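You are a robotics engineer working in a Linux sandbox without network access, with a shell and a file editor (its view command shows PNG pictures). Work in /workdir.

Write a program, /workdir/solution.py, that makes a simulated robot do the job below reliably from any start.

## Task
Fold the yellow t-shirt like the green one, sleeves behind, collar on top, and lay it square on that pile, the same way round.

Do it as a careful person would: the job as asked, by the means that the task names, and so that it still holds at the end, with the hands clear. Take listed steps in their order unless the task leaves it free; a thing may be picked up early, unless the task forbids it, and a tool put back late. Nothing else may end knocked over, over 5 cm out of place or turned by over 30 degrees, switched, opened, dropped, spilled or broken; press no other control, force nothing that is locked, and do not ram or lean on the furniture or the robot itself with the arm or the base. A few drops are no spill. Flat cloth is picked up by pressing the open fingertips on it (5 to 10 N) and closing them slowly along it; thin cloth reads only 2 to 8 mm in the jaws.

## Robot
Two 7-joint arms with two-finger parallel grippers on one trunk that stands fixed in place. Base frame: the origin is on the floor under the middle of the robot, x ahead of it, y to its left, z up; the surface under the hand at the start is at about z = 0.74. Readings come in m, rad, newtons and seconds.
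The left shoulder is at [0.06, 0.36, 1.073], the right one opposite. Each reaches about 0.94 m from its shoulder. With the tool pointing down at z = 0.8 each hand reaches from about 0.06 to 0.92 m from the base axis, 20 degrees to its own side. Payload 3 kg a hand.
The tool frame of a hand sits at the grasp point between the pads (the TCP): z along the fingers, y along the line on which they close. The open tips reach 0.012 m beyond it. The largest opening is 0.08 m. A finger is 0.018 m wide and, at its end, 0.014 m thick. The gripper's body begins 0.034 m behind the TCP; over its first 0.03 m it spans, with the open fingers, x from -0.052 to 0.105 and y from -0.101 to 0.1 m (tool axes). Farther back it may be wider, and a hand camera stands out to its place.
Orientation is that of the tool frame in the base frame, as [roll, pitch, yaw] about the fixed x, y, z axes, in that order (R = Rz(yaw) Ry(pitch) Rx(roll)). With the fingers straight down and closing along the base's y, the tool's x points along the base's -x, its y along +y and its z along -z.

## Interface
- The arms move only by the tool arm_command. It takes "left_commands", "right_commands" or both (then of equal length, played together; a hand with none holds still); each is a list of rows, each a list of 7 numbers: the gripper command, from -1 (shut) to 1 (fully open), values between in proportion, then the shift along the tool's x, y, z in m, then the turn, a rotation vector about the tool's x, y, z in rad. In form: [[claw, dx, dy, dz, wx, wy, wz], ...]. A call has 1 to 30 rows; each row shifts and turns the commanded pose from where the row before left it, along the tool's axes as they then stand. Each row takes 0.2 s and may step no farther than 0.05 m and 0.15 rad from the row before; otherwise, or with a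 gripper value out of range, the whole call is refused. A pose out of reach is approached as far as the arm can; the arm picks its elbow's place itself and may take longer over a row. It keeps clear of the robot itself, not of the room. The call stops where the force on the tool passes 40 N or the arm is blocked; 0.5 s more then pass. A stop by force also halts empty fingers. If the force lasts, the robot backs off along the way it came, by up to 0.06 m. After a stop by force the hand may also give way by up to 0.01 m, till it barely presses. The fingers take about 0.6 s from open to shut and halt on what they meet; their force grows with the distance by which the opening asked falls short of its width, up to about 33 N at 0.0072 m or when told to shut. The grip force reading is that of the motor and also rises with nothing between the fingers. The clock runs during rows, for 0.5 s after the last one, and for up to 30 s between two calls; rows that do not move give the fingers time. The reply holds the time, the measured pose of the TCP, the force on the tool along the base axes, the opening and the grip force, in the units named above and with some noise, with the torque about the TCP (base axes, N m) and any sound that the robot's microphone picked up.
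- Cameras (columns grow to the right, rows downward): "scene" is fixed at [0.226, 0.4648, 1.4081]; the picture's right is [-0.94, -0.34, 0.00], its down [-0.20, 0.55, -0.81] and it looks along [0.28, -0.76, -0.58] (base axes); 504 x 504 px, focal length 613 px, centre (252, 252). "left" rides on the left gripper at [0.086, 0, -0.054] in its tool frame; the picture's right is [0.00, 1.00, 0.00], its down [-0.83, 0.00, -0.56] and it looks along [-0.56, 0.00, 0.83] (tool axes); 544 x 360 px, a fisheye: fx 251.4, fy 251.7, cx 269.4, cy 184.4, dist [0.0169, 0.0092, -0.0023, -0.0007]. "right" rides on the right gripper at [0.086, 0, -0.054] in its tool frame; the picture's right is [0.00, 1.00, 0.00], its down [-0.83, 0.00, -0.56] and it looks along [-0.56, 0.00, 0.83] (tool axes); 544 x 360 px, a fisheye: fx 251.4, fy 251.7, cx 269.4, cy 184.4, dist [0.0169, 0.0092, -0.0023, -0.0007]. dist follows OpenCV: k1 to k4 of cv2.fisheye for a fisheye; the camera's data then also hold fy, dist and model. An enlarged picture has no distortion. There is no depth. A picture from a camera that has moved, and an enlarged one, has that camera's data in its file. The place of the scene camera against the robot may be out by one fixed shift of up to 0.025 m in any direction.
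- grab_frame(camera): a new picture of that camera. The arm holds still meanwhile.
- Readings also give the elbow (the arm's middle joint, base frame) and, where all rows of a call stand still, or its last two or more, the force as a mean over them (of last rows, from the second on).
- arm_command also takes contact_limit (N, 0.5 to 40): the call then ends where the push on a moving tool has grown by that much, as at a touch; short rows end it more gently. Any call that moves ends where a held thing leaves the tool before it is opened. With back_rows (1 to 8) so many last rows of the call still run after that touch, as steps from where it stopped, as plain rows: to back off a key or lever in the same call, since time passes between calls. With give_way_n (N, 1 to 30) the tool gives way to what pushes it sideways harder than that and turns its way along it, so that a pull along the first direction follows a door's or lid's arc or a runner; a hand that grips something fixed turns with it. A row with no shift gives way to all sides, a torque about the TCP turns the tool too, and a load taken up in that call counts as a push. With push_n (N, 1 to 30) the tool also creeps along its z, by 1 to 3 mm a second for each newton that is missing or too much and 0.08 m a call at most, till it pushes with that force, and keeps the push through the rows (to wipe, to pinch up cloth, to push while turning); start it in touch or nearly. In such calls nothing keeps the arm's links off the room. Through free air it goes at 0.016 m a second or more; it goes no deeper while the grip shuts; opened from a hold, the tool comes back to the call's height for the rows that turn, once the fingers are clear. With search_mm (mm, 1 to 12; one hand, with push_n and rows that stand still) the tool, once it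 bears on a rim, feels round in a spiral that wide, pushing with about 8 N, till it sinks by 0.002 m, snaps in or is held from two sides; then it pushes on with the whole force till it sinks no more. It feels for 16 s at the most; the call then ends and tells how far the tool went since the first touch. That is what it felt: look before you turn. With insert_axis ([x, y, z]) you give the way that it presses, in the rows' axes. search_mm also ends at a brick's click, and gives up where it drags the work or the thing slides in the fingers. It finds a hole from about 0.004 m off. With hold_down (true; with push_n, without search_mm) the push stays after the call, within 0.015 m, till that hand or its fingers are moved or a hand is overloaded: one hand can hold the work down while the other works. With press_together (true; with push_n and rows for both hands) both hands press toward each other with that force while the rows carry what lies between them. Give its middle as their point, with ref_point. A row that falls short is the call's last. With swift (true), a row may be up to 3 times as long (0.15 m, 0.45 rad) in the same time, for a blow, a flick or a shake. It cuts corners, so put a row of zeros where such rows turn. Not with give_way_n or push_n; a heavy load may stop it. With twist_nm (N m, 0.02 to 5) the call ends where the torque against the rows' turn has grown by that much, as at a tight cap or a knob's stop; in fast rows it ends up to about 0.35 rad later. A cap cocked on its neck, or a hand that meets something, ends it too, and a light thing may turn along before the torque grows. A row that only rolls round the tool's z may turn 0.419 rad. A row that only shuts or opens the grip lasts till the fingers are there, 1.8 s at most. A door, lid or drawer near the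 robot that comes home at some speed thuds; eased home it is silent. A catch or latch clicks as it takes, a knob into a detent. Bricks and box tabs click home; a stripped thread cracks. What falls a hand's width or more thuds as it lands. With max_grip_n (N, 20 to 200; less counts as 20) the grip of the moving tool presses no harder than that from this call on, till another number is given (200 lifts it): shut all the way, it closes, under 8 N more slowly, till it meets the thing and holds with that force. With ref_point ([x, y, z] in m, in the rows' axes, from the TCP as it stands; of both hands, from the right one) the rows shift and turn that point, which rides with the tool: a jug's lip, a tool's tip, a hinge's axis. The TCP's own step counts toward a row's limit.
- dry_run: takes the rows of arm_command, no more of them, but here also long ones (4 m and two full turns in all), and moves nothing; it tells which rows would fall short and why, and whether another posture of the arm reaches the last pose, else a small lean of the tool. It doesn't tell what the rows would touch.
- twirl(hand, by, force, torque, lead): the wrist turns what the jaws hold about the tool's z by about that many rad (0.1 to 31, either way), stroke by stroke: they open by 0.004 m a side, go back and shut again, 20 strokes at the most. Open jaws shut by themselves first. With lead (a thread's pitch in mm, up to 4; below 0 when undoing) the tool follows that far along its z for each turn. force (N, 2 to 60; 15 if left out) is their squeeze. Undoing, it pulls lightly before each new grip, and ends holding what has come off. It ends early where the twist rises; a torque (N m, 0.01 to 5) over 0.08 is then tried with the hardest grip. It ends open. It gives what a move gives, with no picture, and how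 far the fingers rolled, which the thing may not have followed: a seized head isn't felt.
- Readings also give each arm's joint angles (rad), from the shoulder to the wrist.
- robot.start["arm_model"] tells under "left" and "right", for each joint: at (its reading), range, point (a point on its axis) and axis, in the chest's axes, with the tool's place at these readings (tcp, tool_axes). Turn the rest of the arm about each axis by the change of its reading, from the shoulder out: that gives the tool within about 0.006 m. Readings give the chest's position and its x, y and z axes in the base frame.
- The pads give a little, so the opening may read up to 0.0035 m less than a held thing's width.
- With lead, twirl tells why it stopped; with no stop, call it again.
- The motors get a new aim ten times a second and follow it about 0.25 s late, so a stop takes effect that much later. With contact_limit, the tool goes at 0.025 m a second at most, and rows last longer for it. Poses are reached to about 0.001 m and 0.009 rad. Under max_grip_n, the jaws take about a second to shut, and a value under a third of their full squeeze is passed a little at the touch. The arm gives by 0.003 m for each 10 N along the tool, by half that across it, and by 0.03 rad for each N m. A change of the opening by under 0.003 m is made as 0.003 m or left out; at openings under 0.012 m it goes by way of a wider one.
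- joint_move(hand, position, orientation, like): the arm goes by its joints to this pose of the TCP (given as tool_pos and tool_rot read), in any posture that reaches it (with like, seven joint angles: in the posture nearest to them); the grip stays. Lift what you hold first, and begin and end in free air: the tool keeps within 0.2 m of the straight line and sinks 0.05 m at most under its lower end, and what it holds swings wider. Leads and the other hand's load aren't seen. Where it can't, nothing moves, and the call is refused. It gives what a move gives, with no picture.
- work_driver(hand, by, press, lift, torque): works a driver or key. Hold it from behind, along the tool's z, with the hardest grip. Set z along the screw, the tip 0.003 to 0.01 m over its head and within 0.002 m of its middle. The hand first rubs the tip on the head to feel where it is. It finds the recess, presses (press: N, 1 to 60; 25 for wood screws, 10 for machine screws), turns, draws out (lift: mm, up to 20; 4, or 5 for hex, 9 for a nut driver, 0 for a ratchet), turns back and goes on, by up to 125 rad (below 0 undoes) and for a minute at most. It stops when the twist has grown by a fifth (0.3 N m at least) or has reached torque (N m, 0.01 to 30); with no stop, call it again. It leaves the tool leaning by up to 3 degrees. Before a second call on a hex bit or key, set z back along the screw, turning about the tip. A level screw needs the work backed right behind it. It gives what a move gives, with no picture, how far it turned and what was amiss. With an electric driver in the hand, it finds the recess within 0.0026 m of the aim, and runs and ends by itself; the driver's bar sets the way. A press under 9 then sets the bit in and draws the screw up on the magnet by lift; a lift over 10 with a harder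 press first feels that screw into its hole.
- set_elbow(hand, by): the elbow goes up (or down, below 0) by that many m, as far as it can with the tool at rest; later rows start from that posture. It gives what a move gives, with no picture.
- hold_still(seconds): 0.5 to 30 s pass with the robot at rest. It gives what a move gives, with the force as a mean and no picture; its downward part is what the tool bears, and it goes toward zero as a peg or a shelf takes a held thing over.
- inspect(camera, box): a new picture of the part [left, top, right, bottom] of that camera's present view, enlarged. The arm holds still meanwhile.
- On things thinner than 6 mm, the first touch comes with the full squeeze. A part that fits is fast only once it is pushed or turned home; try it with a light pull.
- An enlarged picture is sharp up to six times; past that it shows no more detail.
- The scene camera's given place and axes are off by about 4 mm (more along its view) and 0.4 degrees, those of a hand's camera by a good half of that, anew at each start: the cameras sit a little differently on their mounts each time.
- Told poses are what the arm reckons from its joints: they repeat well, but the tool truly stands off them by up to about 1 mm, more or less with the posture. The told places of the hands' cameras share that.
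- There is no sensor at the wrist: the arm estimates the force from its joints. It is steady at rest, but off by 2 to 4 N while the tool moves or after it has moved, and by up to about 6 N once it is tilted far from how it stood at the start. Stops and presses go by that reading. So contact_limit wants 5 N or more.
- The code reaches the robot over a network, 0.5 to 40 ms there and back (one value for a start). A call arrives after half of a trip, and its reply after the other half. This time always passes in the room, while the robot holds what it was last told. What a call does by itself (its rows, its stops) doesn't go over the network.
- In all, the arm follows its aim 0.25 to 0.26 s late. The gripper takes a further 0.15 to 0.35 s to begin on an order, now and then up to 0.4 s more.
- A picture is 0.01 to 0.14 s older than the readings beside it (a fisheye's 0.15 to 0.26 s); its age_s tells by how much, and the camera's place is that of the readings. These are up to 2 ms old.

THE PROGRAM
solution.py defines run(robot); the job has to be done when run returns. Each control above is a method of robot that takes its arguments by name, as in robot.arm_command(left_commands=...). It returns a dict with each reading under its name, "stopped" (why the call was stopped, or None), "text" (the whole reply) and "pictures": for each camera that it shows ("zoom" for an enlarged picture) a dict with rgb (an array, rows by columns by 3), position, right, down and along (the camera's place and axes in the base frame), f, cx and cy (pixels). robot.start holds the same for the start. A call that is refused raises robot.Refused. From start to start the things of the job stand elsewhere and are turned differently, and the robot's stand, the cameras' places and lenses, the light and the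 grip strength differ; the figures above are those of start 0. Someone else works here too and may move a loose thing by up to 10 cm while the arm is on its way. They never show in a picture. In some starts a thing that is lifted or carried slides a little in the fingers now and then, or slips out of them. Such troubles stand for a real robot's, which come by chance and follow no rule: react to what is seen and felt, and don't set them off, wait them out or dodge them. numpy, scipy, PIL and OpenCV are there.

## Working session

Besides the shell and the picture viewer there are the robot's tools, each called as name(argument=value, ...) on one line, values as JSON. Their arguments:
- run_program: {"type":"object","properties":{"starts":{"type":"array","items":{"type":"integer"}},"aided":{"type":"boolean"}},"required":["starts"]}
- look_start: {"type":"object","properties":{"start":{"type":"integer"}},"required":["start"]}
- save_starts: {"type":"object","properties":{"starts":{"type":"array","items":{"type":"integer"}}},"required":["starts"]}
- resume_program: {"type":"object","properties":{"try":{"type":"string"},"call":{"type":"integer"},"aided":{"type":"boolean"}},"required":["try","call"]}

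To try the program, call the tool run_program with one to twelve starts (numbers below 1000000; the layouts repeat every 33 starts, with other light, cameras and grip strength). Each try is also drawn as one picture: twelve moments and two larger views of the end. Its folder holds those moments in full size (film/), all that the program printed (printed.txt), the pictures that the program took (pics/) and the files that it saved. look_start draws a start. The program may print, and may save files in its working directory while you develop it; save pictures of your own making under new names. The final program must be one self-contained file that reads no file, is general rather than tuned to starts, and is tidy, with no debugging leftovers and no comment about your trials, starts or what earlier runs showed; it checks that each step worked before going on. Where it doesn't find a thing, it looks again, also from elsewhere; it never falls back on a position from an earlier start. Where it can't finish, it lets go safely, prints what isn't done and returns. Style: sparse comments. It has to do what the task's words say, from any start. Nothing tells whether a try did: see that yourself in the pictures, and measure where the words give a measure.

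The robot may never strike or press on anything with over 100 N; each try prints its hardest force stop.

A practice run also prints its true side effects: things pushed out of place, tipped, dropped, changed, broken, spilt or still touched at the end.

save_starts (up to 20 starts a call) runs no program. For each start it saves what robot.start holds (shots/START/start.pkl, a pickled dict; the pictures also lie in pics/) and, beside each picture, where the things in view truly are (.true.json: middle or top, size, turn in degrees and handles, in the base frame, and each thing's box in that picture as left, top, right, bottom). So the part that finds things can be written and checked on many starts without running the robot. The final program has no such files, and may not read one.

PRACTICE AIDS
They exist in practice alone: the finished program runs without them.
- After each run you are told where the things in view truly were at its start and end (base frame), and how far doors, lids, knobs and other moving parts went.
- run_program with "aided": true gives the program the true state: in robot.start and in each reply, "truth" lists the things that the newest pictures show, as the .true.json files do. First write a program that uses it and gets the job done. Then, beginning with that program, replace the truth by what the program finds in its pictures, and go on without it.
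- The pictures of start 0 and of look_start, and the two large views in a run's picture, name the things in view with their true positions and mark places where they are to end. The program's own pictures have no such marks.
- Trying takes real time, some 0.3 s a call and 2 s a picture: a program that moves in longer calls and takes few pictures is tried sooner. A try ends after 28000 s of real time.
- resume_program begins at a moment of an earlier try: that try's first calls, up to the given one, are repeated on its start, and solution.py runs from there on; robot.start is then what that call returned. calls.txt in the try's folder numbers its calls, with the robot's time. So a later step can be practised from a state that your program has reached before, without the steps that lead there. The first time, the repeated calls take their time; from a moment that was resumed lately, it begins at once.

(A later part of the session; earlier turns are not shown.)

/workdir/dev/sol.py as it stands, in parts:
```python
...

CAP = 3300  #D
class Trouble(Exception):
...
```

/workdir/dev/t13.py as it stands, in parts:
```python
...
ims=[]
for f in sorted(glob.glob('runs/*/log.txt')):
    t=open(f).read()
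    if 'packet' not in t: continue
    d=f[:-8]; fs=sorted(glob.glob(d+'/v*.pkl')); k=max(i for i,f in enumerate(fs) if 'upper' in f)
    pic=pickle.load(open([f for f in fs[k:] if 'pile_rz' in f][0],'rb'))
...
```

View /workdir/dev/m1.png

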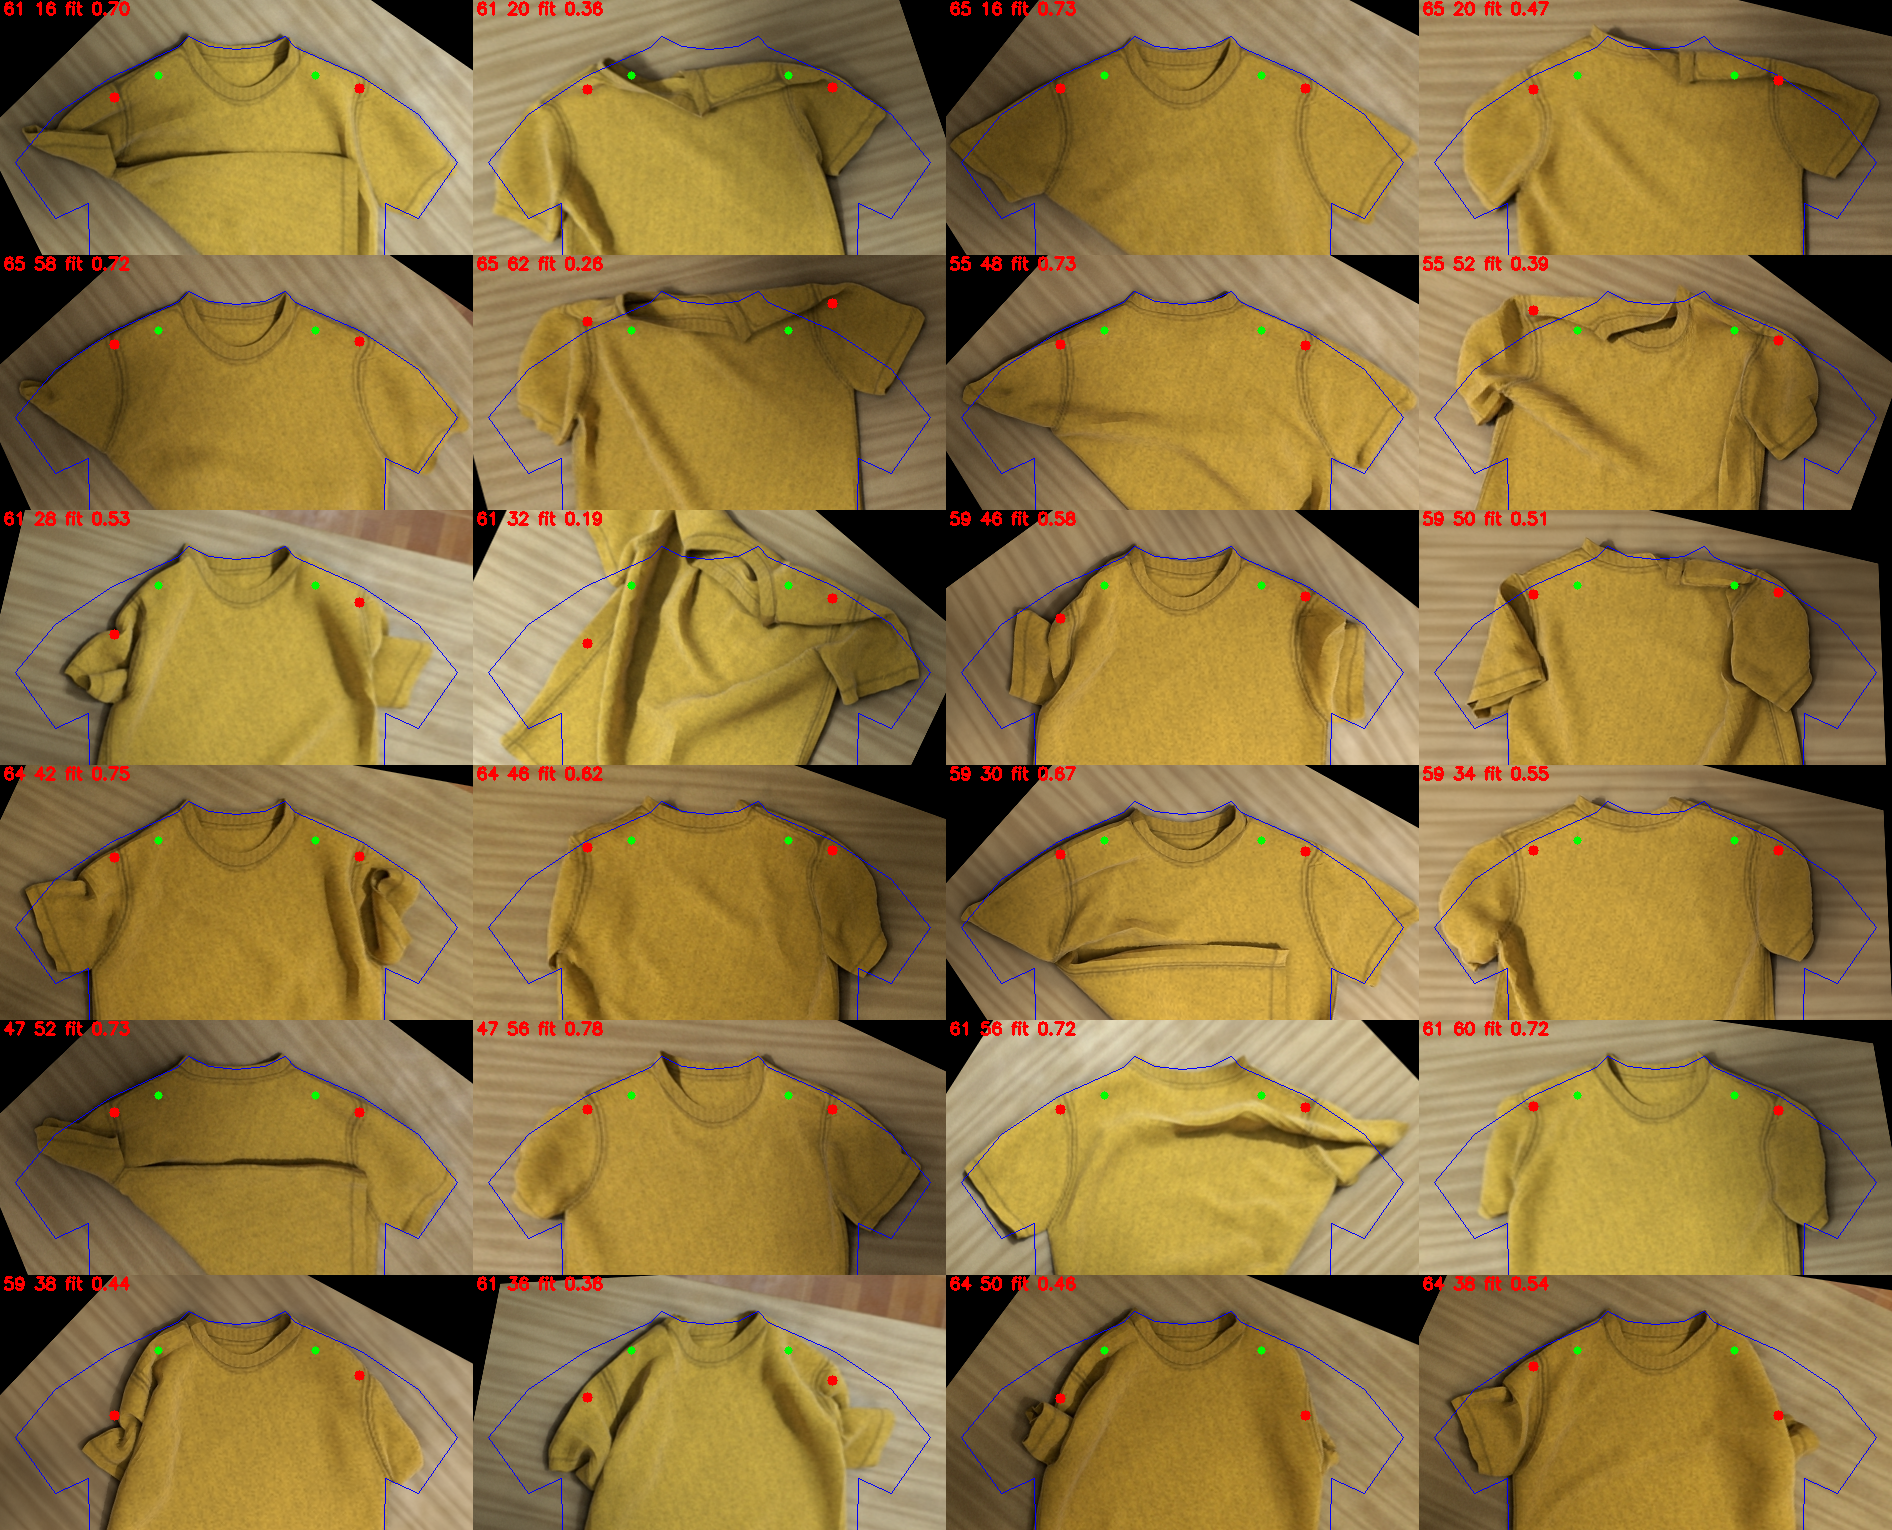

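```bash
cd /workdir; sed -i "s#glob.glob('runs/\*/log.txt')#glob.glob('runs/02[6-9]*/log.txt')+glob.glob('runs/03*/log.txt')#; s#if 'upper' in f)#if 'upper' in f or 'strip' in f)#" dev/t13.py; python3 dev/t13.py
```

```text
runs/026_start1 packet edges [[-0.002, -0.016], [0.052, 0.034]] size [-0.018, 0.086] sticking 0.02 bare/green 0.0 11.52
    the shirt does not lie square on the pile
runs/026_start12 packet edges [[0.001, -0.013], [0.047, 0.034]] size [-0.012, 0.082] sticking 0.028 bare/green 2.12 13.4
    the shirt does not lie square on the pile
runs/026_start2 packet edges [[-0.003, -0.037], [0.037, 0.028]] size [-0.041, 0.066] sticking 0.016 bare/green 24.2 55.68
    the shirt does not lie square on the pile
runs/026_start3 packet edges [[0.005, -0.023], [0.059, 0.029]] size [-0.017, 0.088] sticking 0.032 bare/green 6.0 25.24
    the shirt does not lie square on the pile
runs/026_start5 packet edges [[0.008, -0.022], [0.047, 0.039]] size [-0.013, 0.086] sticking 0.026 bare/green 7.44 30.68
    the shirt does not lie square on the pile
runs/026_start7 packet edges [[0.001, -0.028], [0.025, 0.056]] size [-0.027, 0.081] sticking 0.027 bare/green 9.64 33.44
    the shirt does not lie square on the pile
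runs/026_start9 packet edges [[0.01, -0.022], [0.034, 0.029]] size [-0.012, 0.063] sticking 0.017 bare/green 3.2 27.16
    the shirt does not lie square on the pileTraceback (most recent call last):
  File "/workdir/dev/t13.py", line 10, in <module>
    m=re.findall(r'^pile \[([-\d.]+), ([-\d.]+)\] ([-\d.]+) wall',t[:t.index('packet')],re.M)[-1]
      ~~~~~~~~~~~~~~~~~~~~~~~~~~~~~~~~~~~~~~~~~~~~~~~~~~~~~~~~~~~~~~~~~~~~~~~~~~~~~~~~~~~~~~~^^^^
IndexError: list index out of range
```

```bash
cd /workdir; sed -i "s#glob.glob('runs/02\[6-9\]\*/log.txt')+##" dev/t13.py; python3 dev/t13.py; cat dev/sol.py dev/rigid3.py > solution.py
```

```text
runs/031_start46 packet edges [[-0.002, 0.006], [-0.003, 0.004]] size [0.003, 0.001] sticking 0.008 bare/green 0.0 0.0
```

View /workdir/dev/m1.png

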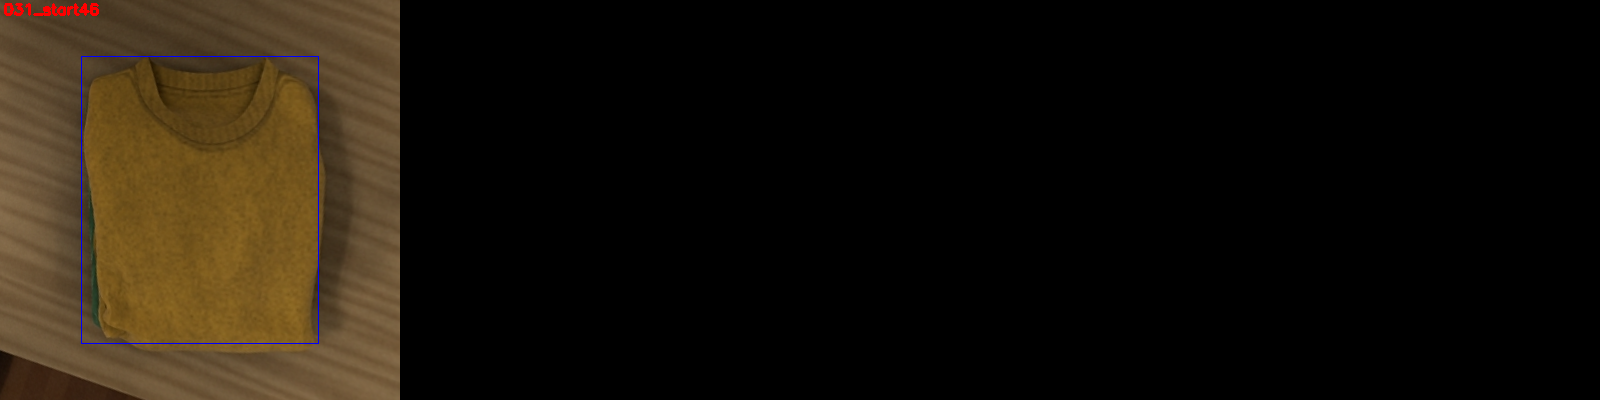

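run_program(starts=[0,1,8,14,22,26,28,32,3,9], aided=true)

```text
start 0: the program ran to its end; ended at 173 s after 131 calls; force stops 0; side effects: none; picture: runs/032_start0/film.png
truly, at the start (base frame, m): yellow t-shirt middle [0.416, -0.048, 0.77], its own corners (two of the hem, then the upper outer ends) [[0.382, -0.034, 0.741], [0.395, 0.023, 0.742], [0.374, -0.013, 0.763], [0.45, -0.05, 0.741]], the middle of its top edge [0.454, 0.013, 0.743], 21% lying open; folded green t-shirt middle [0.417, -0.329, 0.771], turned -96.0 degrees; folded blue t-shirt middle [0.427, -0.332, 0.75], turned -99.0 degrees
truly, at the end (base frame, m): yellow t-shirt middle [0.416, -0.048, 0.77], its own corners (two of the hem, then the upper outer ends) [[0.382, -0.034, 0.741], [0.395, 0.023, 0.742], [0.374, -0.013, 0.763], [0.45, -0.05, 0.741]], the middle of its top edge [0.454, 0.013, 0.743], 21% lying open; folded green t-shirt middle [0.417, -0.329, 0.771], turned -96.0 degrees; folded blue t-shirt middle [0.427, -0.332, 0.75], turned -99.0 degrees; scrap tray middle [0.668, 0.525, 0.751], turned -90.0 degrees

start 1: the program ran to its end; ended at 331 s after 248 calls; force stops 0; side effects: none; picture: runs/032_start1/film.png
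truly, at the start (base frame, m): yellow t-shirt middle [0.687, -0.162, 0.77], its own corners (two of the hem, then the upper outer ends) [[0.651, -0.166, 0.741], [0.635, -0.11, 0.742], [0.634, -0.151, 0.763], [0.718, -0.148, 0.741]], the middle of its top edge [0.691, -0.09, 0.743], 21% lying open; folded green t-shirt middle [0.641, -0.439, 0.771], turned -56.0 degrees; folded blue t-shirt middle [0.645, -0.434, 0.75], turned -58.0 degrees
truly, at the end (base frame, m): yellow t-shirt middle [0.687, -0.162, 0.77], its own corners (two of the hem, then the upper outer ends) [[0.651, -0.166, 0.741], [0.635, -0.11, 0.742], [0.634, -0.151, 0.763], [0.718, -0.148, 0.741]], the middle of its top edge [0.691, -0.09, 0.743], 21% lying open

start 8: the program ran to its end; ended at 321 s after 241 calls; force stops 0; side effects: none; picture: runs/032_start8/film.png
truly, at the start (base frame, m): yellow t-shirt middle [0.669, -0.003, 0.77], its own corners (two of the hem, then the upper outer ends) [[0.633, 0.003, 0.741], [0.633, 0.062, 0.742], [0.62, 0.022, 0.763], [0.703, 0.003, 0.741]], the middle of its top edge [0.692, 0.065, 0.743], 21% lying open; folded green t-shirt middle [0.599, -0.378, 0.771], turned -101.0 degrees; folded blue t-shirt middle [0.609, -0.38, 0.75], turned -103.0 degrees
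truly, at the end (base frame, m): yellow t-shirt middle [0.669, -0.003, 0.77], its own corners (two of the hem, then the upper outer ends) [[0.633, 0.003, 0.741], [0.633, 0.062, 0.742], [0.62, 0.022, 0.763], [0.703, 0.003, 0.741]], the middle of its top edge [0.692, 0.065, 0.743], 21% lying open

start 14: the program ran to its end; ended at 192 s after 138 calls; force stops 0; side effects: none; picture: runs/032_start14/film.png
truly, at the start (base frame, m): yellow t-shirt middle [0.574, -0.051, 0.77], its own corners (two of the hem, then the upper outer ends) [[0.547, -0.026, 0.741], [0.579, 0.023, 0.742], [0.547, -0.004, 0.763], [0.605, -0.065, 0.741]], the middle of its top edge [0.63, -0.006, 0.743], 21% lying open; folded green t-shirt middle [0.712, -0.358, 0.771], turned -112.0 degrees; folded blue t-shirt middle [0.721, -0.354, 0.75], turned -114.0 degrees
truly, at the end (base frame, m): yellow t-shirt middle [0.574, -0.051, 0.77], its own corners (two of the hem, then the upper outer ends) [[0.547, -0.026, 0.741], [0.579, 0.023, 0.742], [0.547, -0.004, 0.763], [0.605, -0.065, 0.741]], the middle of its top edge [0.63, -0.006, 0.743], 21% lying open

start 22: the program ran to its end; ended at 178 s after 130 calls; force stops 0; side effects: none; picture: runs/032_start22/film.png
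truly, at the start (base frame, m): yellow t-shirt middle [0.479, -0.147, 0.77], its own corners (two of the hem, then the upper outer ends) [[0.443, -0.139, 0.741], [0.447, -0.08, 0.742], [0.432, -0.119, 0.763], [0.513, -0.143, 0.741]], the middle of its top edge [0.506, -0.08, 0.743], 21% lying open; folded green t-shirt middle [0.421, -0.379, 0.771], turned -107.0 degrees; folded blue t-shirt middle [0.431, -0.377, 0.75], turned -109.0 degrees
truly, at the end (base frame, m): yellow t-shirt middle [0.479, -0.147, 0.77], its own corners (two of the hem, then the upper outer ends) [[0.443, -0.139, 0.741], [0.447, -0.08, 0.742], [0.432, -0.119, 0.763], [0.513, -0.143, 0.741]], the middle of its top edge [0.506, -0.08, 0.743], 21% lying open; scrap tray middle [0.668, 0.475, 0.751], turned -90.0 degrees; folded green t-shirt middle [0.421, -0.379, 0.771], turned -107.0 degrees; folded blue t-shirt middle [0.431, -0.377, 0.75], turned -109.0 degrees

start 26: the program ran to its end; ended at 170 s after 126 calls; force stops 0; side effects: none; picture: runs/032_start26/film.png
truly, at the start (base frame, m): yellow t-shirt middle [0.449, -0.204, 0.77], its own corners (two of the hem, then the upper outer ends) [[0.415, -0.189, 0.741], [0.432, -0.132, 0.742], [0.409, -0.167, 0.763], [0.483, -0.208, 0.741]], the middle of its top edge [0.489, -0.145, 0.743], 21% lying open; folded green t-shirt middle [0.456, -0.441, 0.771], turned -83.0 degrees; folded blue t-shirt middle [0.468, -0.431, 0.75], turned -85.0 degrees
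truly, at the end (base frame, m): yellow t-shirt middle [0.449, -0.204, 0.77], its own corners (two of the hem, then the upper outer ends) [[0.415, -0.189, 0.741], [0.432, -0.132, 0.742], [0.409, -0.167, 0.763], [0.483, -0.208, 0.741]], the middle of its top edge [0.489, -0.145, 0.743], 21% lying open; scrap tray middle [0.718, 0.425, 0.751], turned -90.0 degrees; folded green t-shirt middle [0.456, -0.441, 0.771], turned -83.0 degrees; folded blue t-shirt middle [0.468, -0.431, 0.75], turned -85.0 degrees

start 28: the program ran to its end; ended at 185 s after 126 calls; force stops 0; side effects: none; picture: runs/032_start28/film.png
truly, at the start (base frame, m): yellow t-shirt middle [0.607, -0.063, 0.77], its own corners (two of the hem, then the upper outer ends) [[0.578, -0.04, 0.742], [0.607, 0.011, 0.742], [0.576, -0.017, 0.763], [0.639, -0.074, 0.741]], the middle of its top edge [0.66, -0.014, 0.743], 21% lying open; folded green t-shirt middle [0.613, -0.334, 0.771], turned -114.0 degrees; folded blue t-shirt middle [0.622, -0.33, 0.75], turned -116.0 degrees
truly, at the end (base frame, m): yellow t-shirt middle [0.607, -0.063, 0.77], its own corners (two of the hem, then the upper outer ends) [[0.578, -0.04, 0.742], [0.607, 0.011, 0.742], [0.576, -0.017, 0.763], [0.639, -0.074, 0.741]], the middle of its top edge [0.66, -0.014, 0.743], 21% lying open; scrap tray middle [0.818, 0.525, 0.751], turned -90.0 degrees

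start 32: the program ran to its end; ended at 184 s after 126 calls; force stops 0; side effects: none; picture: runs/032_start32/film.png
truly, at the start (base frame, m): yellow t-shirt middle [0.599, -0.217, 0.77], its own corners (two of the hem, then the upper outer ends) [[0.568, -0.198, 0.741], [0.589, -0.144, 0.742], [0.563, -0.176, 0.763], [0.633, -0.224, 0.741]], the middle of its top edge [0.646, -0.162, 0.743], 21% lying open; folded green t-shirt middle [0.589, -0.455, 0.771], turned -67.0 degrees; folded blue t-shirt middle [0.596, -0.448, 0.75], turned -69.0 degrees
truly, at the end (base frame, m): yellow t-shirt middle [0.599, -0.217, 0.77], its own corners (two of the hem, then the upper outer ends) [[0.568, -0.198, 0.741], [0.589, -0.144, 0.742], [0.563, -0.176, 0.763], [0.633, -0.224, 0.741]], the middle of its top edge [0.646, -0.162, 0.743], 21% lying open; scrap tray middle [0.818, 0.425, 0.751], turned -90.0 degrees

start 3: the program ran to its end; ended at 173 s after 129 calls; force stops 0; side effects: none; picture: runs/032_start3/film.png
truly, at the start (base frame, m): yellow t-shirt middle [0.455, -0.058, 0.77], its own corners (two of the hem, then the upper outer ends) [[0.425, -0.037, 0.741], [0.451, 0.016, 0.742], [0.422, -0.014, 0.763], [0.488, -0.067, 0.741]], the middle of its top edge [0.506, -0.006, 0.743], 21% lying open; folded green t-shirt middle [0.517, -0.325, 0.771], turned -71.0 degrees; folded blue t-shirt middle [0.526, -0.315, 0.75], turned -73.0 degrees
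truly, at the end (base frame, m): yellow t-shirt middle [0.455, -0.058, 0.77], its own corners (two of the hem, then the upper outer ends) [[0.425, -0.037, 0.741], [0.451, 0.016, 0.742], [0.422, -0.014, 0.763], [0.488, -0.067, 0.741]], the middle of its top edge [0.506, -0.006, 0.743], 21% lying open; scrap tray middle [0.668, 0.525, 0.751], turned -90.0 degrees; folded green t-shirt middle [0.517, -0.325, 0.771], turned -71.0 degrees; folded blue t-shirt middle [0.526, -0.315, 0.75], turned -73.0 degrees

start 9: the program ran to its end; ended at 176 s after 127 calls; force stops 0; side effects: none; picture: runs/032_start9/film.png
truly, at the start (base frame, m): yellow t-shirt middle [0.53, -0.094, 0.77], its own corners (two of the hem, then the upper outer ends) [[0.495, -0.084, 0.741], [0.502, -0.025, 0.742], [0.485, -0.063, 0.763], [0.565, -0.092, 0.741]], the middle of its top edge [0.561, -0.029, 0.743], 21% lying open; folded green t-shirt middle [0.543, -0.357, 0.771], turned -117.0 degrees; folded blue t-shirt middle [0.552, -0.353, 0.75], turned -119.0 degrees
truly, at the end (base frame, m): yellow t-shirt middle [0.53, -0.094, 0.77], its own corners (two of the hem, then the upper outer ends) [[0.495, -0.084, 0.741], [0.502, -0.025, 0.742], [0.485, -0.063, 0.763], [0.565, -0.092, 0.741]], the middle of its top edge [0.561, -0.029, 0.743], 21% lying open; scrap tray middle [0.718, 0.475, 0.751], turned -90.0 degrees; folded green t-shirt middle [0.543, -0.357, 0.771], turned -117.0 degrees; folded blue t-shirt middle [0.552, -0.353, 0.75], turned -119.0 degrees
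```

```bash
cd /workdir; for s in 0 1 8 14 22 26 28 32 3 9; do echo "== $s $(grep '^site [0-9]' runs/032_start$s/log.txt | cut -c1-28)"; grep -e ===== -e plan -e TROUBLE -e '!!' -e dry -e impossible -e length -e swivel runs/032_start$s/log.txt | cut -c1-190; grep -o 'arm -[0-9.]*' runs/032_start$s/log.txt | sort | tail -1; done
```

```text
== 0 site 0.238 -0.526 0.454 [0.4
===== 1 True []
  plan 0.211 [[0.375, 0.165], [0.423, -0.104]] -0.376 10.0 True
   swivel 0.013 1 0.033 [0.923, 0.15, -0.424, 2.396, 0.115, 0.613, -1.162]
   swivel 0.005 2 0.065 [0.286, -0.29, 0.199, 2.049, 0.059, 1.37, -1.105]
===== -1 False []
   impossible left hand would fall short: row 9, 10 (row 9: joint 1 at its end (1 is at the shoulder); short by 0.071 m and 0.122 rad; another posture of the arm reaches the last pose)
  plan 0.065 [[0.812, 0.052], [0.656, -0.135]] 0.376 140.0 True
===== 1 False ['flop', 'curl']
   impossible left hand would fall short: row 9, 10 (row 9: joint 1 at its end (1 is at the shoulder); short by 0.071 m and 0.122 rad; another posture of the arm reaches the last pose)
   impossible left hand would fall short: row 9, 10 (row 9: joint 1 at its end (1 is at the shoulder); short by 0.034 m and 0.035 rad; another posture of the arm reaches the last pose)
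   impossible left hand would fall short: row 9, 10 (row 9: joint 1 at its end (1 is at the shoulder); short by 0.067 m and 0.087 rad; another posture of the arm reaches the last pose)
  plan 0.101 [[0.809, 0.096], [0.687, -0.116]] 0.376 150.0 True
  plan 0.108 [[0.508, 0.342], [0.324, 0.122]] -0.423 140.0 True
arm -0.502
== 1 site 0.428 -0.624 0.372 [0.6
===== 1 True []
  plan 0.974 [[0.435, 0.105], [0.483, -0.165]] -0.376 10.0 True
  plan 0.474 [[0.832, 0.194], [0.881, -0.087]] 0.423 10.0 True
===== -1 False []
   impossible left hand would fall short: row 5 (row 5: the arm would meet the other arm; short by 0.012 m and 0.0 rad; another posture of the arm reaches the last pose) / right hand would f
  plan 0.255 [[0.836, -0.007], [0.624, -0.129]] 0.376 120.0 True
===== 1 False ['flop', 'curl']
   impossible left hand would fall short: row 5 (row 5: the arm would meet the other arm; short by 0.023 m and 0.0 rad; another posture of the arm reaches the last pose) / right hand would f
   impossible left hand would fall short: row 5 (row 5: the arm would meet the other arm; short by 0.011 m and 0.0 rad; another posture of the arm reaches the last pose)
   impossible left hand would fall short: row 5 (row 5: the arm would meet the other arm; short by 0.044 m and 0.0 rad; another posture of the arm reaches the last pose) / right hand would f
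  plan 0.282 [[0.855, 0.024], [0.668, -0.132]] 0.376 130.0 True
length 0.582
length 0.579
length 0.579
length 0.577
length 0.58
TROUBLE the shirt would not lie flat
arm -0.539
== 8 site 0.436 -0.534 0.46 [0.60
===== 1 True []
  plan 1.072 [[0.84, 0.177], [0.84, -0.097]] 0.376 180.0 False
  plan 0.586 [[0.832, 0.214], [0.881, -0.067]] 0.423 10.0 True
===== -1 False []
  plan 0.251 [[0.856, 0.033], [0.644, -0.089]] 0.376 120.0 True
===== 1 False ['flop', 'curl']
  plan 0.251 [[0.856, 0.033], [0.644, -0.089]] 0.376 120.0 True
length 0.463
length 0.459
length 0.463
length 0.465
length 0.46
TROUBLE the shirt would not lie flat
arm -0.5
== 14 site 0.428 -0.53 0.46 [0.722
===== 1 True []
  plan 1.073 [[0.84, 0.197], [0.84, -0.077]] 0.376 180.0 False
  plan 0.634 [[0.832, 0.234], [0.881, -0.047]] 0.423 10.0 True
===== -1 False []
  plan 0.223 [[0.856, 0.033], [0.644, -0.089]] 0.376 120.0 True
===== 1 False ['flop', 'curl']
  plan 0.223 [[0.856, 0.033], [0.644, -0.089]] 0.376 120.0 True
   impossible left hand would fall short: row 5 (row 5: the arm would meet the other arm; short by 0.008 m and 0.017 rad; another posture of the arm reaches the last pose)
  plan 0.471 [[0.69, 0.427], [0.42, 0.328]] -0.423 110.0 True
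arm -0.495
== 22 site 0.24 -0.592 0.41 [0.424
===== 1 True []
  plan 0.117 [[0.375, 0.145], [0.423, -0.124]] -0.376 10.0 True
===== -1 False []
   impossible left hand would fall short: row 8, 9, 10 (row 8: joint 1 at its end (1 is at the shoulder); short by 0.015 m and 0.0 rad; another posture of the arm reaches the last pose)
   impossible left hand would fall short: row 10 (row 10: the arm would meet the other arm; short by 0.018 m and 0.087 rad; another posture of the arm reaches the last pose)
   impossible left hand would fall short: row 8, 9, 10 (row 8: joint 1 at its end (1 is at the shoulder); short by 0.025 m and 0.0 rad; another posture of the arm reaches the last pose)
  plan 0.097 [[0.809, 0.076], [0.687, -0.136]] 0.376 150.0 True
   swivel 0.026 1 0.055 [0.99, 0.119, -0.546, 2.445, 0.108, 0.599, -1.22]
   swivel 0.02 1 0.051 [0.709, -0.339, -0.215, 2.093, -0.072, 1.381, -1.049]
===== 1 False ['flop', 'curl']
  plan 0.054 [[0.815, -0.016], [0.628, -0.172]] 0.376 130.0 True
  plan 0.108 [[0.508, 0.341], [0.324, 0.122]] -0.423 140.0 True
arm -0.529
== 26 site 0.282 -0.626 0.366 [0.4
===== 1 True []
  plan 0.083 [[0.355, 0.105], [0.403, -0.165]] -0.376 10.0 True
===== -1 False []
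  plan 0.054 [[0.815, -0.016], [0.628, -0.172]] 0.376 130.0 True
===== 1 False ['flop', 'curl']
  plan 0.054 [[0.815, -0.016], [0.628, -0.172]] 0.376 130.0 True
  plan 0.111 [[0.465, 0.275], [0.322, 0.028]] -0.423 150.0 True
arm -0.54
== 28 site 0.382 -0.522 0.46 [0.61
===== 1 True []
  plan 0.793 [[0.415, 0.165], [0.463, -0.104]] -0.376 10.0 True
===== -1 False []
  plan 0.111 [[0.855, 0.044], [0.668, -0.112]] 0.376 130.0 True
===== 1 False ['flop', 'curl']
  plan 0.111 [[0.855, 0.044], [0.668, -0.112]] 0.376 130.0 True
  plan 0.187 [[0.67, 0.406], [0.401, 0.309]] -0.423 110.0 True
arm -0.478
== 32 site 0.386 -0.626 0.364 [0.5
===== 1 True []
  plan 0.399 [[0.435, 0.085], [0.483, -0.184]] -0.376 10.0 True
===== -1 False []
  plan 0.136 [[0.836, -0.007], [0.624, -0.129]] 0.376 120.0 True
===== 1 False ['flop', 'curl']
  plan 0.136 [[0.836, -0.007], [0.624, -0.129]] 0.376 120.0 True
   impossible left hand would fall short: row 5 (row 5: the arm would meet the other arm; short by 0.012 m and 0.017 rad; another posture of the arm reaches the last pose) / right hand would
  plan 0.313 [[0.448, 0.235], [0.399, -0.048]] -0.423 170.0 True
arm -0.573
== 3 site 0.236 -0.53 0.462 [0.52
===== 1 True []
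  plan 0.318 [[0.375, 0.205], [0.423, -0.064]] -0.376 10.0 True
   swivel 0.023 1 0.049 [0.552, -0.223, 0.021, 1.986, 0.005, 1.379, -0.998]
===== -1 False []
   impossible left hand would fall short: row 9, 10 (row 9: joint 1 at its end (1 is at the shoulder); short by 0.041 m and 0.052 rad; another posture of the arm reaches the last pose)
  plan 0.069 [[0.792, 0.092], [0.636, -0.095]] 0.376 140.0 True
===== 1 False ['flop', 'curl']
   impossible left hand would fall short: row 9, 10 (row 9: joint 1 at its end (1 is at the shoulder); short by 0.04 m and 0.052 rad; another posture of the arm reaches the last pose)
   impossible left hand would fall short: row 9, 10 (row 9: joint 1 at its end (1 is at the shoulder); short by 0.017 m and 0.035 rad; another posture of the arm reaches the last pose)
  plan 0.11 [[0.809, 0.136], [0.687, -0.076]] 0.376 150.0 True
  plan 0.108 [[0.508, 0.342], [0.324, 0.122]] -0.423 140.0 True
arm -0.479
== 9 site 0.288 -0.58 0.41 [0.555
===== 1 True []
  plan 0.225 [[0.375, 0.185], [0.423, -0.084]] -0.376 10.0 True
===== -1 False []
   impossible left hand would fall short: row 9, 10 (row 9: joint 1 at its end (1 is at the shoulder); short by 0.054 m and 0.07 rad; another posture of the arm reaches the last pose)
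  plan 0.065 [[0.812, 0.052], [0.656, -0.135]] 0.376 140.0 True
   swivel 0.018 1 0.05 [0.878, -0.309, -0.318, 2.054, -0.101, 1.386, -0.97]
===== 1 False ['flop', 'curl']
   impossible left hand would fall short: row 9, 10 (row 9: joint 1 at its end (1 is at the shoulder); short by 0.052 m and 0.07 rad; another posture of the arm reaches the last pose)
  plan 0.065 [[0.812, 0.052], [0.656, -0.135]] 0.376 140.0 True
  plan 0.108 [[0.508, 0.341], [0.324, 0.122]] -0.423 140.0 True
arm -0.529
```

```bash
cd /workdir; sed -i 's/^CAP = 3300  #D/CAP = 4500  #D/' dev/sol.py; cp dev/sol.py dev/sol_v6.py; cat > dev/cap.py <<'EOF'


_run = run  #D
def run(robot):  #D
    try:  #D
        _run(robot)  #D
    except SystemExit:  #D
        print("time cap")  #D
EOF
cat dev/sol.py dev/cap.py > solution.py; python3 dev/fake.py 46 031 2>&1 | tail -5; ls shots | tr '\n' ' '
```

```text
             ~~~~^^^^^^^^^^^^^^^^^^^^^^^^^^^^^^^^^^^^^^^^^^^^^^^^^^^^^^^^^^^^^^^^^^^^^^^^^^^^^^^^^^^^^^^^^^^^^^
  File "/workdir/dev/fake.py", line 8, in __init__
    s.start=pickle.load(open(f'/workdir/shots/{start}/start.pkl','rb'))
                        ~~~~^^^^^^^^^^^^^^^^^^^^^^^^^^^^^^^^^^^^^^^^^^
FileNotFoundError: [Errno 2] No such file or directory: '/workdir/shots/46/start.pkl'
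0 1 10 11 12 13 14 15 16 17 18 19 2 20 21 22 23 24 25 26 27 28 29 3 30 31 32 33 34 4 5 6 66 7 8 9 
```

```bash
cd /workdir; sed -i "s#shots/{start}/start.pkl#shots/{start%33}/start.pkl#" dev/fake.py; python3 dev/fake.py 46 031 2>&1 | grep -e Error -e '^fit' -e plan -e hold -e TROUBLE -e packet -e '^end' -e lies -e 'Not done' -e File | cut -c1-170
```

```text
fit top 0.289 [0.584, -0.167] 170.315 hem -0.148 169.538 off [-0.261, 0.01] area 0.031 bare/stray [1000.0, 2.0] front False smooth False
fit top 0.803 [0.522, 0.021] 28.189 hem 0.333 -0.969 off [-0.222, -0.02] area 0.079 bare/stray [601.0, 0.0] front False smooth False
 hold (0, 0.07) [[0.05, 0.12], [0.05, -0.12]]
 plan 0.054 [[0.815, -0.016], [0.628, -0.172]] 0.376 130.0 True
fit top 0.541 [0.825, -0.086] 149.373 hem 0.657 169.268 off [-0.009, 0.048] area 0.142 bare/stray [106.0, 78.0] front True smooth True
 hold (0, 0.07) [[0.057, 0.135], [0.048, -0.135]]
 plan 0.056 [[0.826, 0.034], [0.616, -0.142]] 0.376 130.0 True
fit top 0.475 [0.618, -0.081] 103.444 hem 0.432 -179.984 off [-0.135, 0.106] area 0.108 bare/stray [273.0, 3.0] front True smooth False
fit top 0.187 [0.628, 0.086] 167.344 hem 0.266 -180.0 off [-0.239, -0.054] area 0.072 bare/stray [738.0, 63.0] front False smooth False
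fit top 0.18 [0.631, 0.184] -170.174 hem 0.239 -179.196 off [-0.256, -0.028] area 0.071 bare/stray [756.0, 64.0] front False smooth False
TROUBLE the right arm would meet the wall
fit top 0.18 [0.631, 0.184] -170.174 hem 0.239 -179.196 off [-0.256, -0.028] area 0.071 bare/stray [756.0, 64.0] front False smooth False
TROUBLE the right arm would meet the wall
fit top 0.18 [0.631, 0.184] -170.174 hem 0.239 -179.196 off [-0.256, -0.028] area 0.071 bare/stray [756.0, 64.0] front False smooth False
TROUBLE the right arm would meet the wall
fit top 0.18 [0.631, 0.184] -170.174 hem 0.239 -179.196 off [-0.256, -0.028] area 0.071 bare/stray [756.0, 64.0] front False smooth False
TROUBLE the right arm would meet the wall
fit top 0.18 [0.631, 0.184] -170.174 hem 0.239 -179.196 off [-0.256, -0.028] area 0.071 bare/stray [756.0, 64.0] front False smooth False
TROUBLE the right arm would meet the wall
fit top 0.18 [0.631, 0.184] -170.174 hem 0.239 -179.196 off [-0.256, -0.028] area 0.071 bare/stray [756.0, 64.0] front False smooth False
TROUBLE the right arm would meet the wall
fit top 0.18 [0.631, 0.184] -170.174 hem 0.239 -179.196 off [-0.256, -0.028] area 0.071 bare/stray [756.0, 64.0] front False smooth False
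TROUBLE the right arm would meet the wall
fit top 0.18 [0.631, 0.184] -170.174 hem 0.239 -179.196 off [-0.256, -0.028] area 0.071 bare/stray [756.0, 64.0] front False smooth False
TROUBLE the right arm would meet the wall
fit top 0.18 [0.631, 0.184] -170.174 hem 0.239 -179.196 off [-0.256, -0.028] area 0.071 bare/stray [756.0, 64.0] front False smooth False
TROUBLE the right arm would meet the wall
fit top 0.18 [0.631, 0.184] -170.174 hem 0.239 -179.196 off [-0.256, -0.028] area 0.071 bare/stray [756.0, 64.0] front False smooth False
TROUBLE the right arm would meet the wall
fit top 0.18 [0.631, 0.184] -170.174 hem 0.239 -179.196 off [-0.256, -0.028] area 0.071 bare/stray [756.0, 64.0] front False smooth False
TROUBLE the right arm would meet the wall
fit top 0.18 [0.631, 0.184] -170.174 hem 0.239 -179.196 off [-0.256, -0.028] area 0.071 bare/stray [756.0, 64.0] front False smooth False
TROUBLE the right arm would meet the wall
fit top 0.18 [0.631, 0.184] -170.174 hem 0.239 -179.196 off [-0.256, -0.028] area 0.071 bare/stray [756.0, 64.0] front False smooth False
TROUBLE the right arm would meet the wall
fit top 0.18 [0.631, 0.184] -170.174 hem 0.239 -179.196 off [-0.256, -0.028] area 0.071 bare/stray [756.0, 64.0] front False smooth False
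TROUBLE the right arm would meet the wall
end t=674.6/23 | l [0.4 0.3 1.2] w0.08 | r [ 0.33 -0.3 1.15] w0.08 el -0.35 arm -0.539
Not done: the shirt is not folded on the pile: the right arm would meet the wall.
```

run_program(starts=[99,100,101,103,104,106,108,109,111,115,120,122], aided=false)

```text
start 99: the program ran to its end; ended at 262 s after 197 calls; force stops 0; side effects: none; picture: runs/033_start99/film.png
truly, at the start (base frame, m): yellow t-shirt middle [0.416, -0.048, 0.77], its own corners (two of the hem, then the upper outer ends) [[0.382, -0.034, 0.741], [0.395, 0.023, 0.742], [0.374, -0.013, 0.763], [0.45, -0.051, 0.741]], the middle of its top edge [0.454, 0.013, 0.743], 21% lying open; folded green t-shirt middle [0.417, -0.33, 0.771], turned -96.0 degrees; folded blue t-shirt middle [0.427, -0.332, 0.75], turned -99.0 degrees
truly, at the end (base frame, m): yellow t-shirt middle [0.417, -0.328, 0.797], its own corners (two of the hem, then the upper outer ends) [[0.496, -0.286, 0.788], [0.499, -0.381, 0.787], [0.458, -0.295, 0.795], [0.467, -0.35, 0.804]], the middle of its top edge [0.53, -0.316, 0.783], 28% lying open; folded green t-shirt middle [0.43, -0.324, 0.771], turned -93.0 degrees; folded blue t-shirt middle [0.439, -0.333, 0.75], turned -94.0 degrees
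The shirt lies folded on the pile.

start 100: the program ran to its end; ended at 300 s after 239 calls; force stops 1, the hardest at 40 N; side effects: none; picture: runs/033_start100/film.png
truly, at the start (base frame, m): yellow t-shirt middle [0.687, -0.163, 0.77], its own corners (two of the hem, then the upper outer ends) [[0.651, -0.166, 0.741], [0.635, -0.11, 0.742], [0.634, -0.152, 0.763], [0.718, -0.148, 0.741]], the middle of its top edge [0.691, -0.091, 0.743], 21% lying open; folded green t-shirt middle [0.64, -0.439, 0.771], turned -56.0 degrees; folded blue t-shirt middle [0.645, -0.434, 0.75], turned -58.0 degrees
truly, at the end (base frame, m): yellow t-shirt middle [0.641, -0.428, 0.794], its own corners (two of the hem, then the upper outer ends) [[0.655, -0.328, 0.786], [0.737, -0.418, 0.786], [0.671, -0.375, 0.787], [0.71, -0.404, 0.795]], the middle of its top edge [0.733, -0.35, 0.783], 31% lying open
The shirt lies folded on the pile.

start 101: the program ran to its end; ended at 415 s after 310 calls; force stops 1, the hardest at 40 N; side effects: none; picture: runs/033_start101/film.png
truly, at the start (base frame, m): yellow t-shirt middle [0.502, -0.221, 0.77], its own corners (two of the hem, then the upper outer ends) [[0.47, -0.203, 0.741], [0.49, -0.148, 0.742], [0.465, -0.181, 0.763], [0.535, -0.227, 0.741]], the middle of its top edge [0.547, -0.165, 0.743], 21% lying open; folded green t-shirt middle [0.493, -0.422, 0.771], turned -106.0 degrees; folded blue t-shirt middle [0.503, -0.422, 0.75], turned -109.0 degrees
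truly, at the end (base frame, m): yellow t-shirt middle [0.468, -0.413, 0.796], its own corners (two of the hem, then the upper outer ends) [[0.553, -0.37, 0.786], [0.524, -0.481, 0.787], [0.521, -0.408, 0.788], [0.53, -0.461, 0.8]], the middle of its top edge [0.578, -0.448, 0.783], 30% lying open; folded green t-shirt middle [0.482, -0.42, 0.771], turned -105.0 degrees; folded blue t-shirt middle [0.493, -0.431, 0.75], turned -105.0 degrees
The shirt lies folded on the pile.

start 103: the program ran to its end; ended at 226 s after 184 calls; force stops 0; side effects: none; picture: runs/033_start103/film.png
truly, at the start (base frame, m): yellow t-shirt middle [0.592, -0.043, 0.77], its own corners (two of the hem, then the upper outer ends) [[0.556, -0.036, 0.741], [0.558, 0.023, 0.742], [0.544, -0.017, 0.763], [0.626, -0.038, 0.741]], the middle of its top edge [0.617, 0.025, 0.743], 21% lying open; folded green t-shirt middle [0.534, -0.328, 0.771], turned -87.0 degrees; folded blue t-shirt middle [0.545, -0.323, 0.75], turned -90.0 degrees
truly, at the end (base frame, m): yellow t-shirt middle [0.528, -0.317, 0.795], its own corners (two of the hem, then the upper outer ends) [[0.579, -0.253, 0.802], [0.609, -0.361, 0.785], [0.594, -0.27, 0.785], [0.604, -0.345, 0.804]], the middle of its top edge [0.643, -0.301, 0.783], 28% lying open; folded green t-shirt middle [0.533, -0.318, 0.771], turned -83.0 degrees
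The shirt lies folded on the pile.

start 104: the program ran to its end; ended at 732 s after 529 calls; force stops 1, the hardest at 40 N; side effects: none; picture: runs/033_start104/film.png
truly, at the start (base frame, m): yellow t-shirt middle [0.526, -0.092, 0.77], its own corners (two of the hem, then the upper outer ends) [[0.489, -0.089, 0.741], [0.484, -0.031, 0.742], [0.475, -0.071, 0.763], [0.559, -0.083, 0.741]], the middle of its top edge [0.543, -0.022, 0.743], 21% lying open; folded green t-shirt middle [0.575, -0.316, 0.771], turned -74.0 degrees; folded blue t-shirt middle [0.585, -0.305, 0.75], turned -76.0 degrees
truly, at the end (base frame, m): yellow t-shirt middle [0.554, -0.262, 0.798], its own corners (two of the hem, then the upper outer ends) [[0.615, -0.174, 0.793], [0.612, -0.335, 0.807], [0.593, -0.235, 0.786], [0.625, -0.265, 0.792]], the middle of its top edge [0.662, -0.211, 0.783], 30% lying open; folded green t-shirt middle [0.566, -0.258, 0.771], turned -71.0 degrees; folded blue t-shirt middle [0.577, -0.261, 0.75], turned -73.0 degrees
time cap

start 106: the program ran to its end; ended at 430 s after 442 calls; force stops 2, the hardest at 43 N; side effects: tee pile was pushed out of place; tee pile is still touched; small tee is still touched; picture: runs/033_start106/film.png
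truly, at the start (base frame, m): yellow t-shirt middle [0.542, -0.11, 0.77], its own corners (two of the hem, then the upper outer ends) [[0.513, -0.087, 0.741], [0.542, -0.036, 0.742], [0.511, -0.064, 0.763], [0.574, -0.121, 0.741]], the middle of its top edge [0.595, -0.061, 0.743], 21% lying open; folded green t-shirt middle [0.539, -0.424, 0.771], turned -71.0 degrees; folded blue t-shirt middle [0.547, -0.414, 0.75], turned -74.0 degrees
truly, at the end (base frame, m): yellow t-shirt middle [0.524, -0.304, 0.795], its own corners (two of the hem, then the upper outer ends) [[0.566, -0.201, 0.778], [0.587, -0.324, 0.786], [0.547, -0.263, 0.782], [0.586, -0.296, 0.782]], the middle of its top edge [0.622, -0.269, 0.764], 27% lying open; folded blue t-shirt middle [0.518, -0.318, 0.75], turned -69.0 degrees; folded green t-shirt middle [0.501, -0.315, 0.77], turned -67.0 degrees
Not done: the pile may not be back in its place: the arms would meet.
Not done: the shirt is not folded on the pile: a pose was out of reach.

start 108: the program ran to its end; ended at 589 s after 445 calls; force stops 0; side effects: none; picture: runs/033_start108/film.png
truly, at the start (base frame, m): yellow t-shirt middle [0.53, -0.094, 0.77], its own corners (two of the hem, then the upper outer ends) [[0.495, -0.084, 0.741], [0.502, -0.025, 0.742], [0.485, -0.063, 0.763], [0.565, -0.092, 0.741]], the middle of its top edge [0.561, -0.029, 0.743], 21% lying open; folded green t-shirt middle [0.543, -0.357, 0.771], turned -117.0 degrees; folded blue t-shirt middle [0.552, -0.353, 0.75], turned -119.0 degrees
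truly, at the end (base frame, m): yellow t-shirt middle [0.52, -0.336, 0.797], its own corners (two of the hem, then the upper outer ends) [[0.575, -0.342, 0.794], [0.533, -0.411, 0.788], [0.584, -0.342, 0.798], [0.563, -0.389, 0.797]], the middle of its top edge [0.63, -0.387, 0.783], 29% lying open; folded green t-shirt middle [0.528, -0.341, 0.771], turned -115.0 degrees
The shirt lies folded on the pile.

start 109: the program ran to its end; ended at 236 s after 185 calls; force stops 0; side effects: none; picture: runs/033_start109/film.png
truly, at the start (base frame, m): yellow t-shirt middle [0.477, -0.075, 0.77], its own corners (two of the hem, then the upper outer ends) [[0.441, -0.075, 0.741], [0.431, -0.018, 0.742], [0.425, -0.059, 0.763], [0.51, -0.064, 0.741]], the middle of its top edge [0.489, -0.004, 0.743], 21% lying open; folded green t-shirt middle [0.52, -0.327, 0.771], turned -104.0 degrees; folded blue t-shirt middle [0.53, -0.328, 0.75], turned -107.0 degrees
truly, at the end (base frame, m): yellow t-shirt middle [0.503, -0.319, 0.796], its own corners (two of the hem, then the upper outer ends) [[0.588, -0.273, 0.792], [0.575, -0.373, 0.789], [0.57, -0.286, 0.79], [0.555, -0.359, 0.799]], the middle of its top edge [0.617, -0.337, 0.783], 28% lying open; folded green t-shirt middle [0.511, -0.319, 0.771], turned -99.0 degrees; folded blue t-shirt middle [0.522, -0.334, 0.75], turned -100.0 degrees
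The shirt lies folded on the pile.

start 111: the program ran to its end; ended at 399 s after 294 calls; force stops 0; side effects: none; picture: runs/033_start111/film.png
truly, at the start (base frame, m): yellow t-shirt middle [0.532, -0.053, 0.77], its own corners (two of the hem, then the upper outer ends) [[0.504, -0.029, 0.741], [0.534, 0.021, 0.742], [0.503, -0.006, 0.763], [0.564, -0.065, 0.741]], the middle of its top edge [0.587, -0.006, 0.743], 21% lying open; folded green t-shirt middle [0.557, -0.366, 0.771], turned -93.0 degrees; folded blue t-shirt middle [0.567, -0.366, 0.75], turned -95.0 degrees
truly, at the end (base frame, m): yellow t-shirt middle [0.547, -0.366, 0.796], its own corners (two of the hem, then the upper outer ends) [[0.604, -0.311, 0.796], [0.627, -0.421, 0.786], [0.604, -0.339, 0.794], [0.603, -0.408, 0.8]], the middle of its top edge [0.668, -0.361, 0.783], 29% lying open; folded green t-shirt middle [0.557, -0.362, 0.771], turned -89.0 degrees
The shirt lies folded on the pile.

start 115: the program ran to its end; ended at 351 s after 267 calls; force stops 0; side effects: none; picture: runs/033_start115/film.png
truly, at the start (base frame, m): yellow t-shirt middle [0.552, -0.093, 0.77], its own corners (two of the hem, then the upper outer ends) [[0.517, -0.082, 0.741], [0.525, -0.024, 0.742], [0.507, -0.061, 0.763], [0.586, -0.092, 0.741]], the middle of its top edge [0.584, -0.029, 0.743], 21% lying open; folded green t-shirt middle [0.522, -0.296, 0.771], turned -105.0 degrees; folded blue t-shirt middle [0.531, -0.295, 0.75], turned -108.0 degrees
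truly, at the end (base frame, m): yellow t-shirt middle [0.513, -0.271, 0.797], its own corners (two of the hem, then the upper outer ends) [[0.608, -0.234, 0.783], [0.565, -0.299, 0.79], [0.58, -0.262, 0.795], [0.57, -0.296, 0.803]], the middle of its top edge [0.639, -0.286, 0.789], 30% lying open; folded green t-shirt middle [0.517, -0.284, 0.771], turned -102.0 degrees; folded blue t-shirt middle [0.528, -0.296, 0.75], turned -102.0 degrees
The shirt lies folded on the pile.

start 120: the program ran to its end; ended at 264 s after 203 calls; force stops 0; side effects: none; picture: runs/033_start120/film.png
truly, at the start (base frame, m): yellow t-shirt middle [0.439, -0.151, 0.77], its own corners (two of the hem, then the upper outer ends) [[0.403, -0.153, 0.741], [0.39, -0.095, 0.742], [0.386, -0.137, 0.763], [0.471, -0.138, 0.741]], the middle of its top edge [0.447, -0.079, 0.743], 21% lying open; folded green t-shirt middle [0.438, -0.402, 0.771], turned -104.0 degrees; folded blue t-shirt middle [0.448, -0.403, 0.75], turned -106.0 degrees
truly, at the end (base frame, m): yellow t-shirt middle [0.432, -0.404, 0.795], its own corners (two of the hem, then the upper outer ends) [[0.506, -0.357, 0.785], [0.482, -0.454, 0.792], [0.488, -0.394, 0.783], [0.499, -0.434, 0.8]], the middle of its top edge [0.552, -0.425, 0.783], 30% lying open; folded green t-shirt middle [0.445, -0.4, 0.771], turned -101.0 degrees; folded blue t-shirt middle [0.453, -0.413, 0.75], turned -102.0 degrees
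The shirt lies folded on the pile.

start 122: the program ran to its end; ended at 294 s after 232 calls; force stops 1, the hardest at 40 N; side effects: none; picture: runs/033_start122/film.png
truly, at the start (base frame, m): yellow t-shirt middle [0.493, -0.126, 0.77], its own corners (two of the hem, then the upper outer ends) [[0.46, -0.109, 0.741], [0.477, -0.053, 0.742], [0.454, -0.088, 0.763], [0.527, -0.13, 0.741]], the middle of its top edge [0.535, -0.067, 0.743], 21% lying open; folded green t-shirt middle [0.567, -0.385, 0.771], turned -88.0 degrees; folded blue t-shirt middle [0.577, -0.381, 0.75], turned -91.0 degrees; scrap tray middle [0.718, 0.525, 0.751], turned -90.0 degrees
truly, at the end (base frame, m): yellow t-shirt middle [0.564, -0.38, 0.796], its own corners (two of the hem, then the upper outer ends) [[0.658, -0.303, 0.783], [0.634, -0.424, 0.789], [0.628, -0.367, 0.785], [0.617, -0.409, 0.8]], the middle of its top edge [0.68, -0.364, 0.783], 30% lying open
The shirt lies folded on the pile.
```

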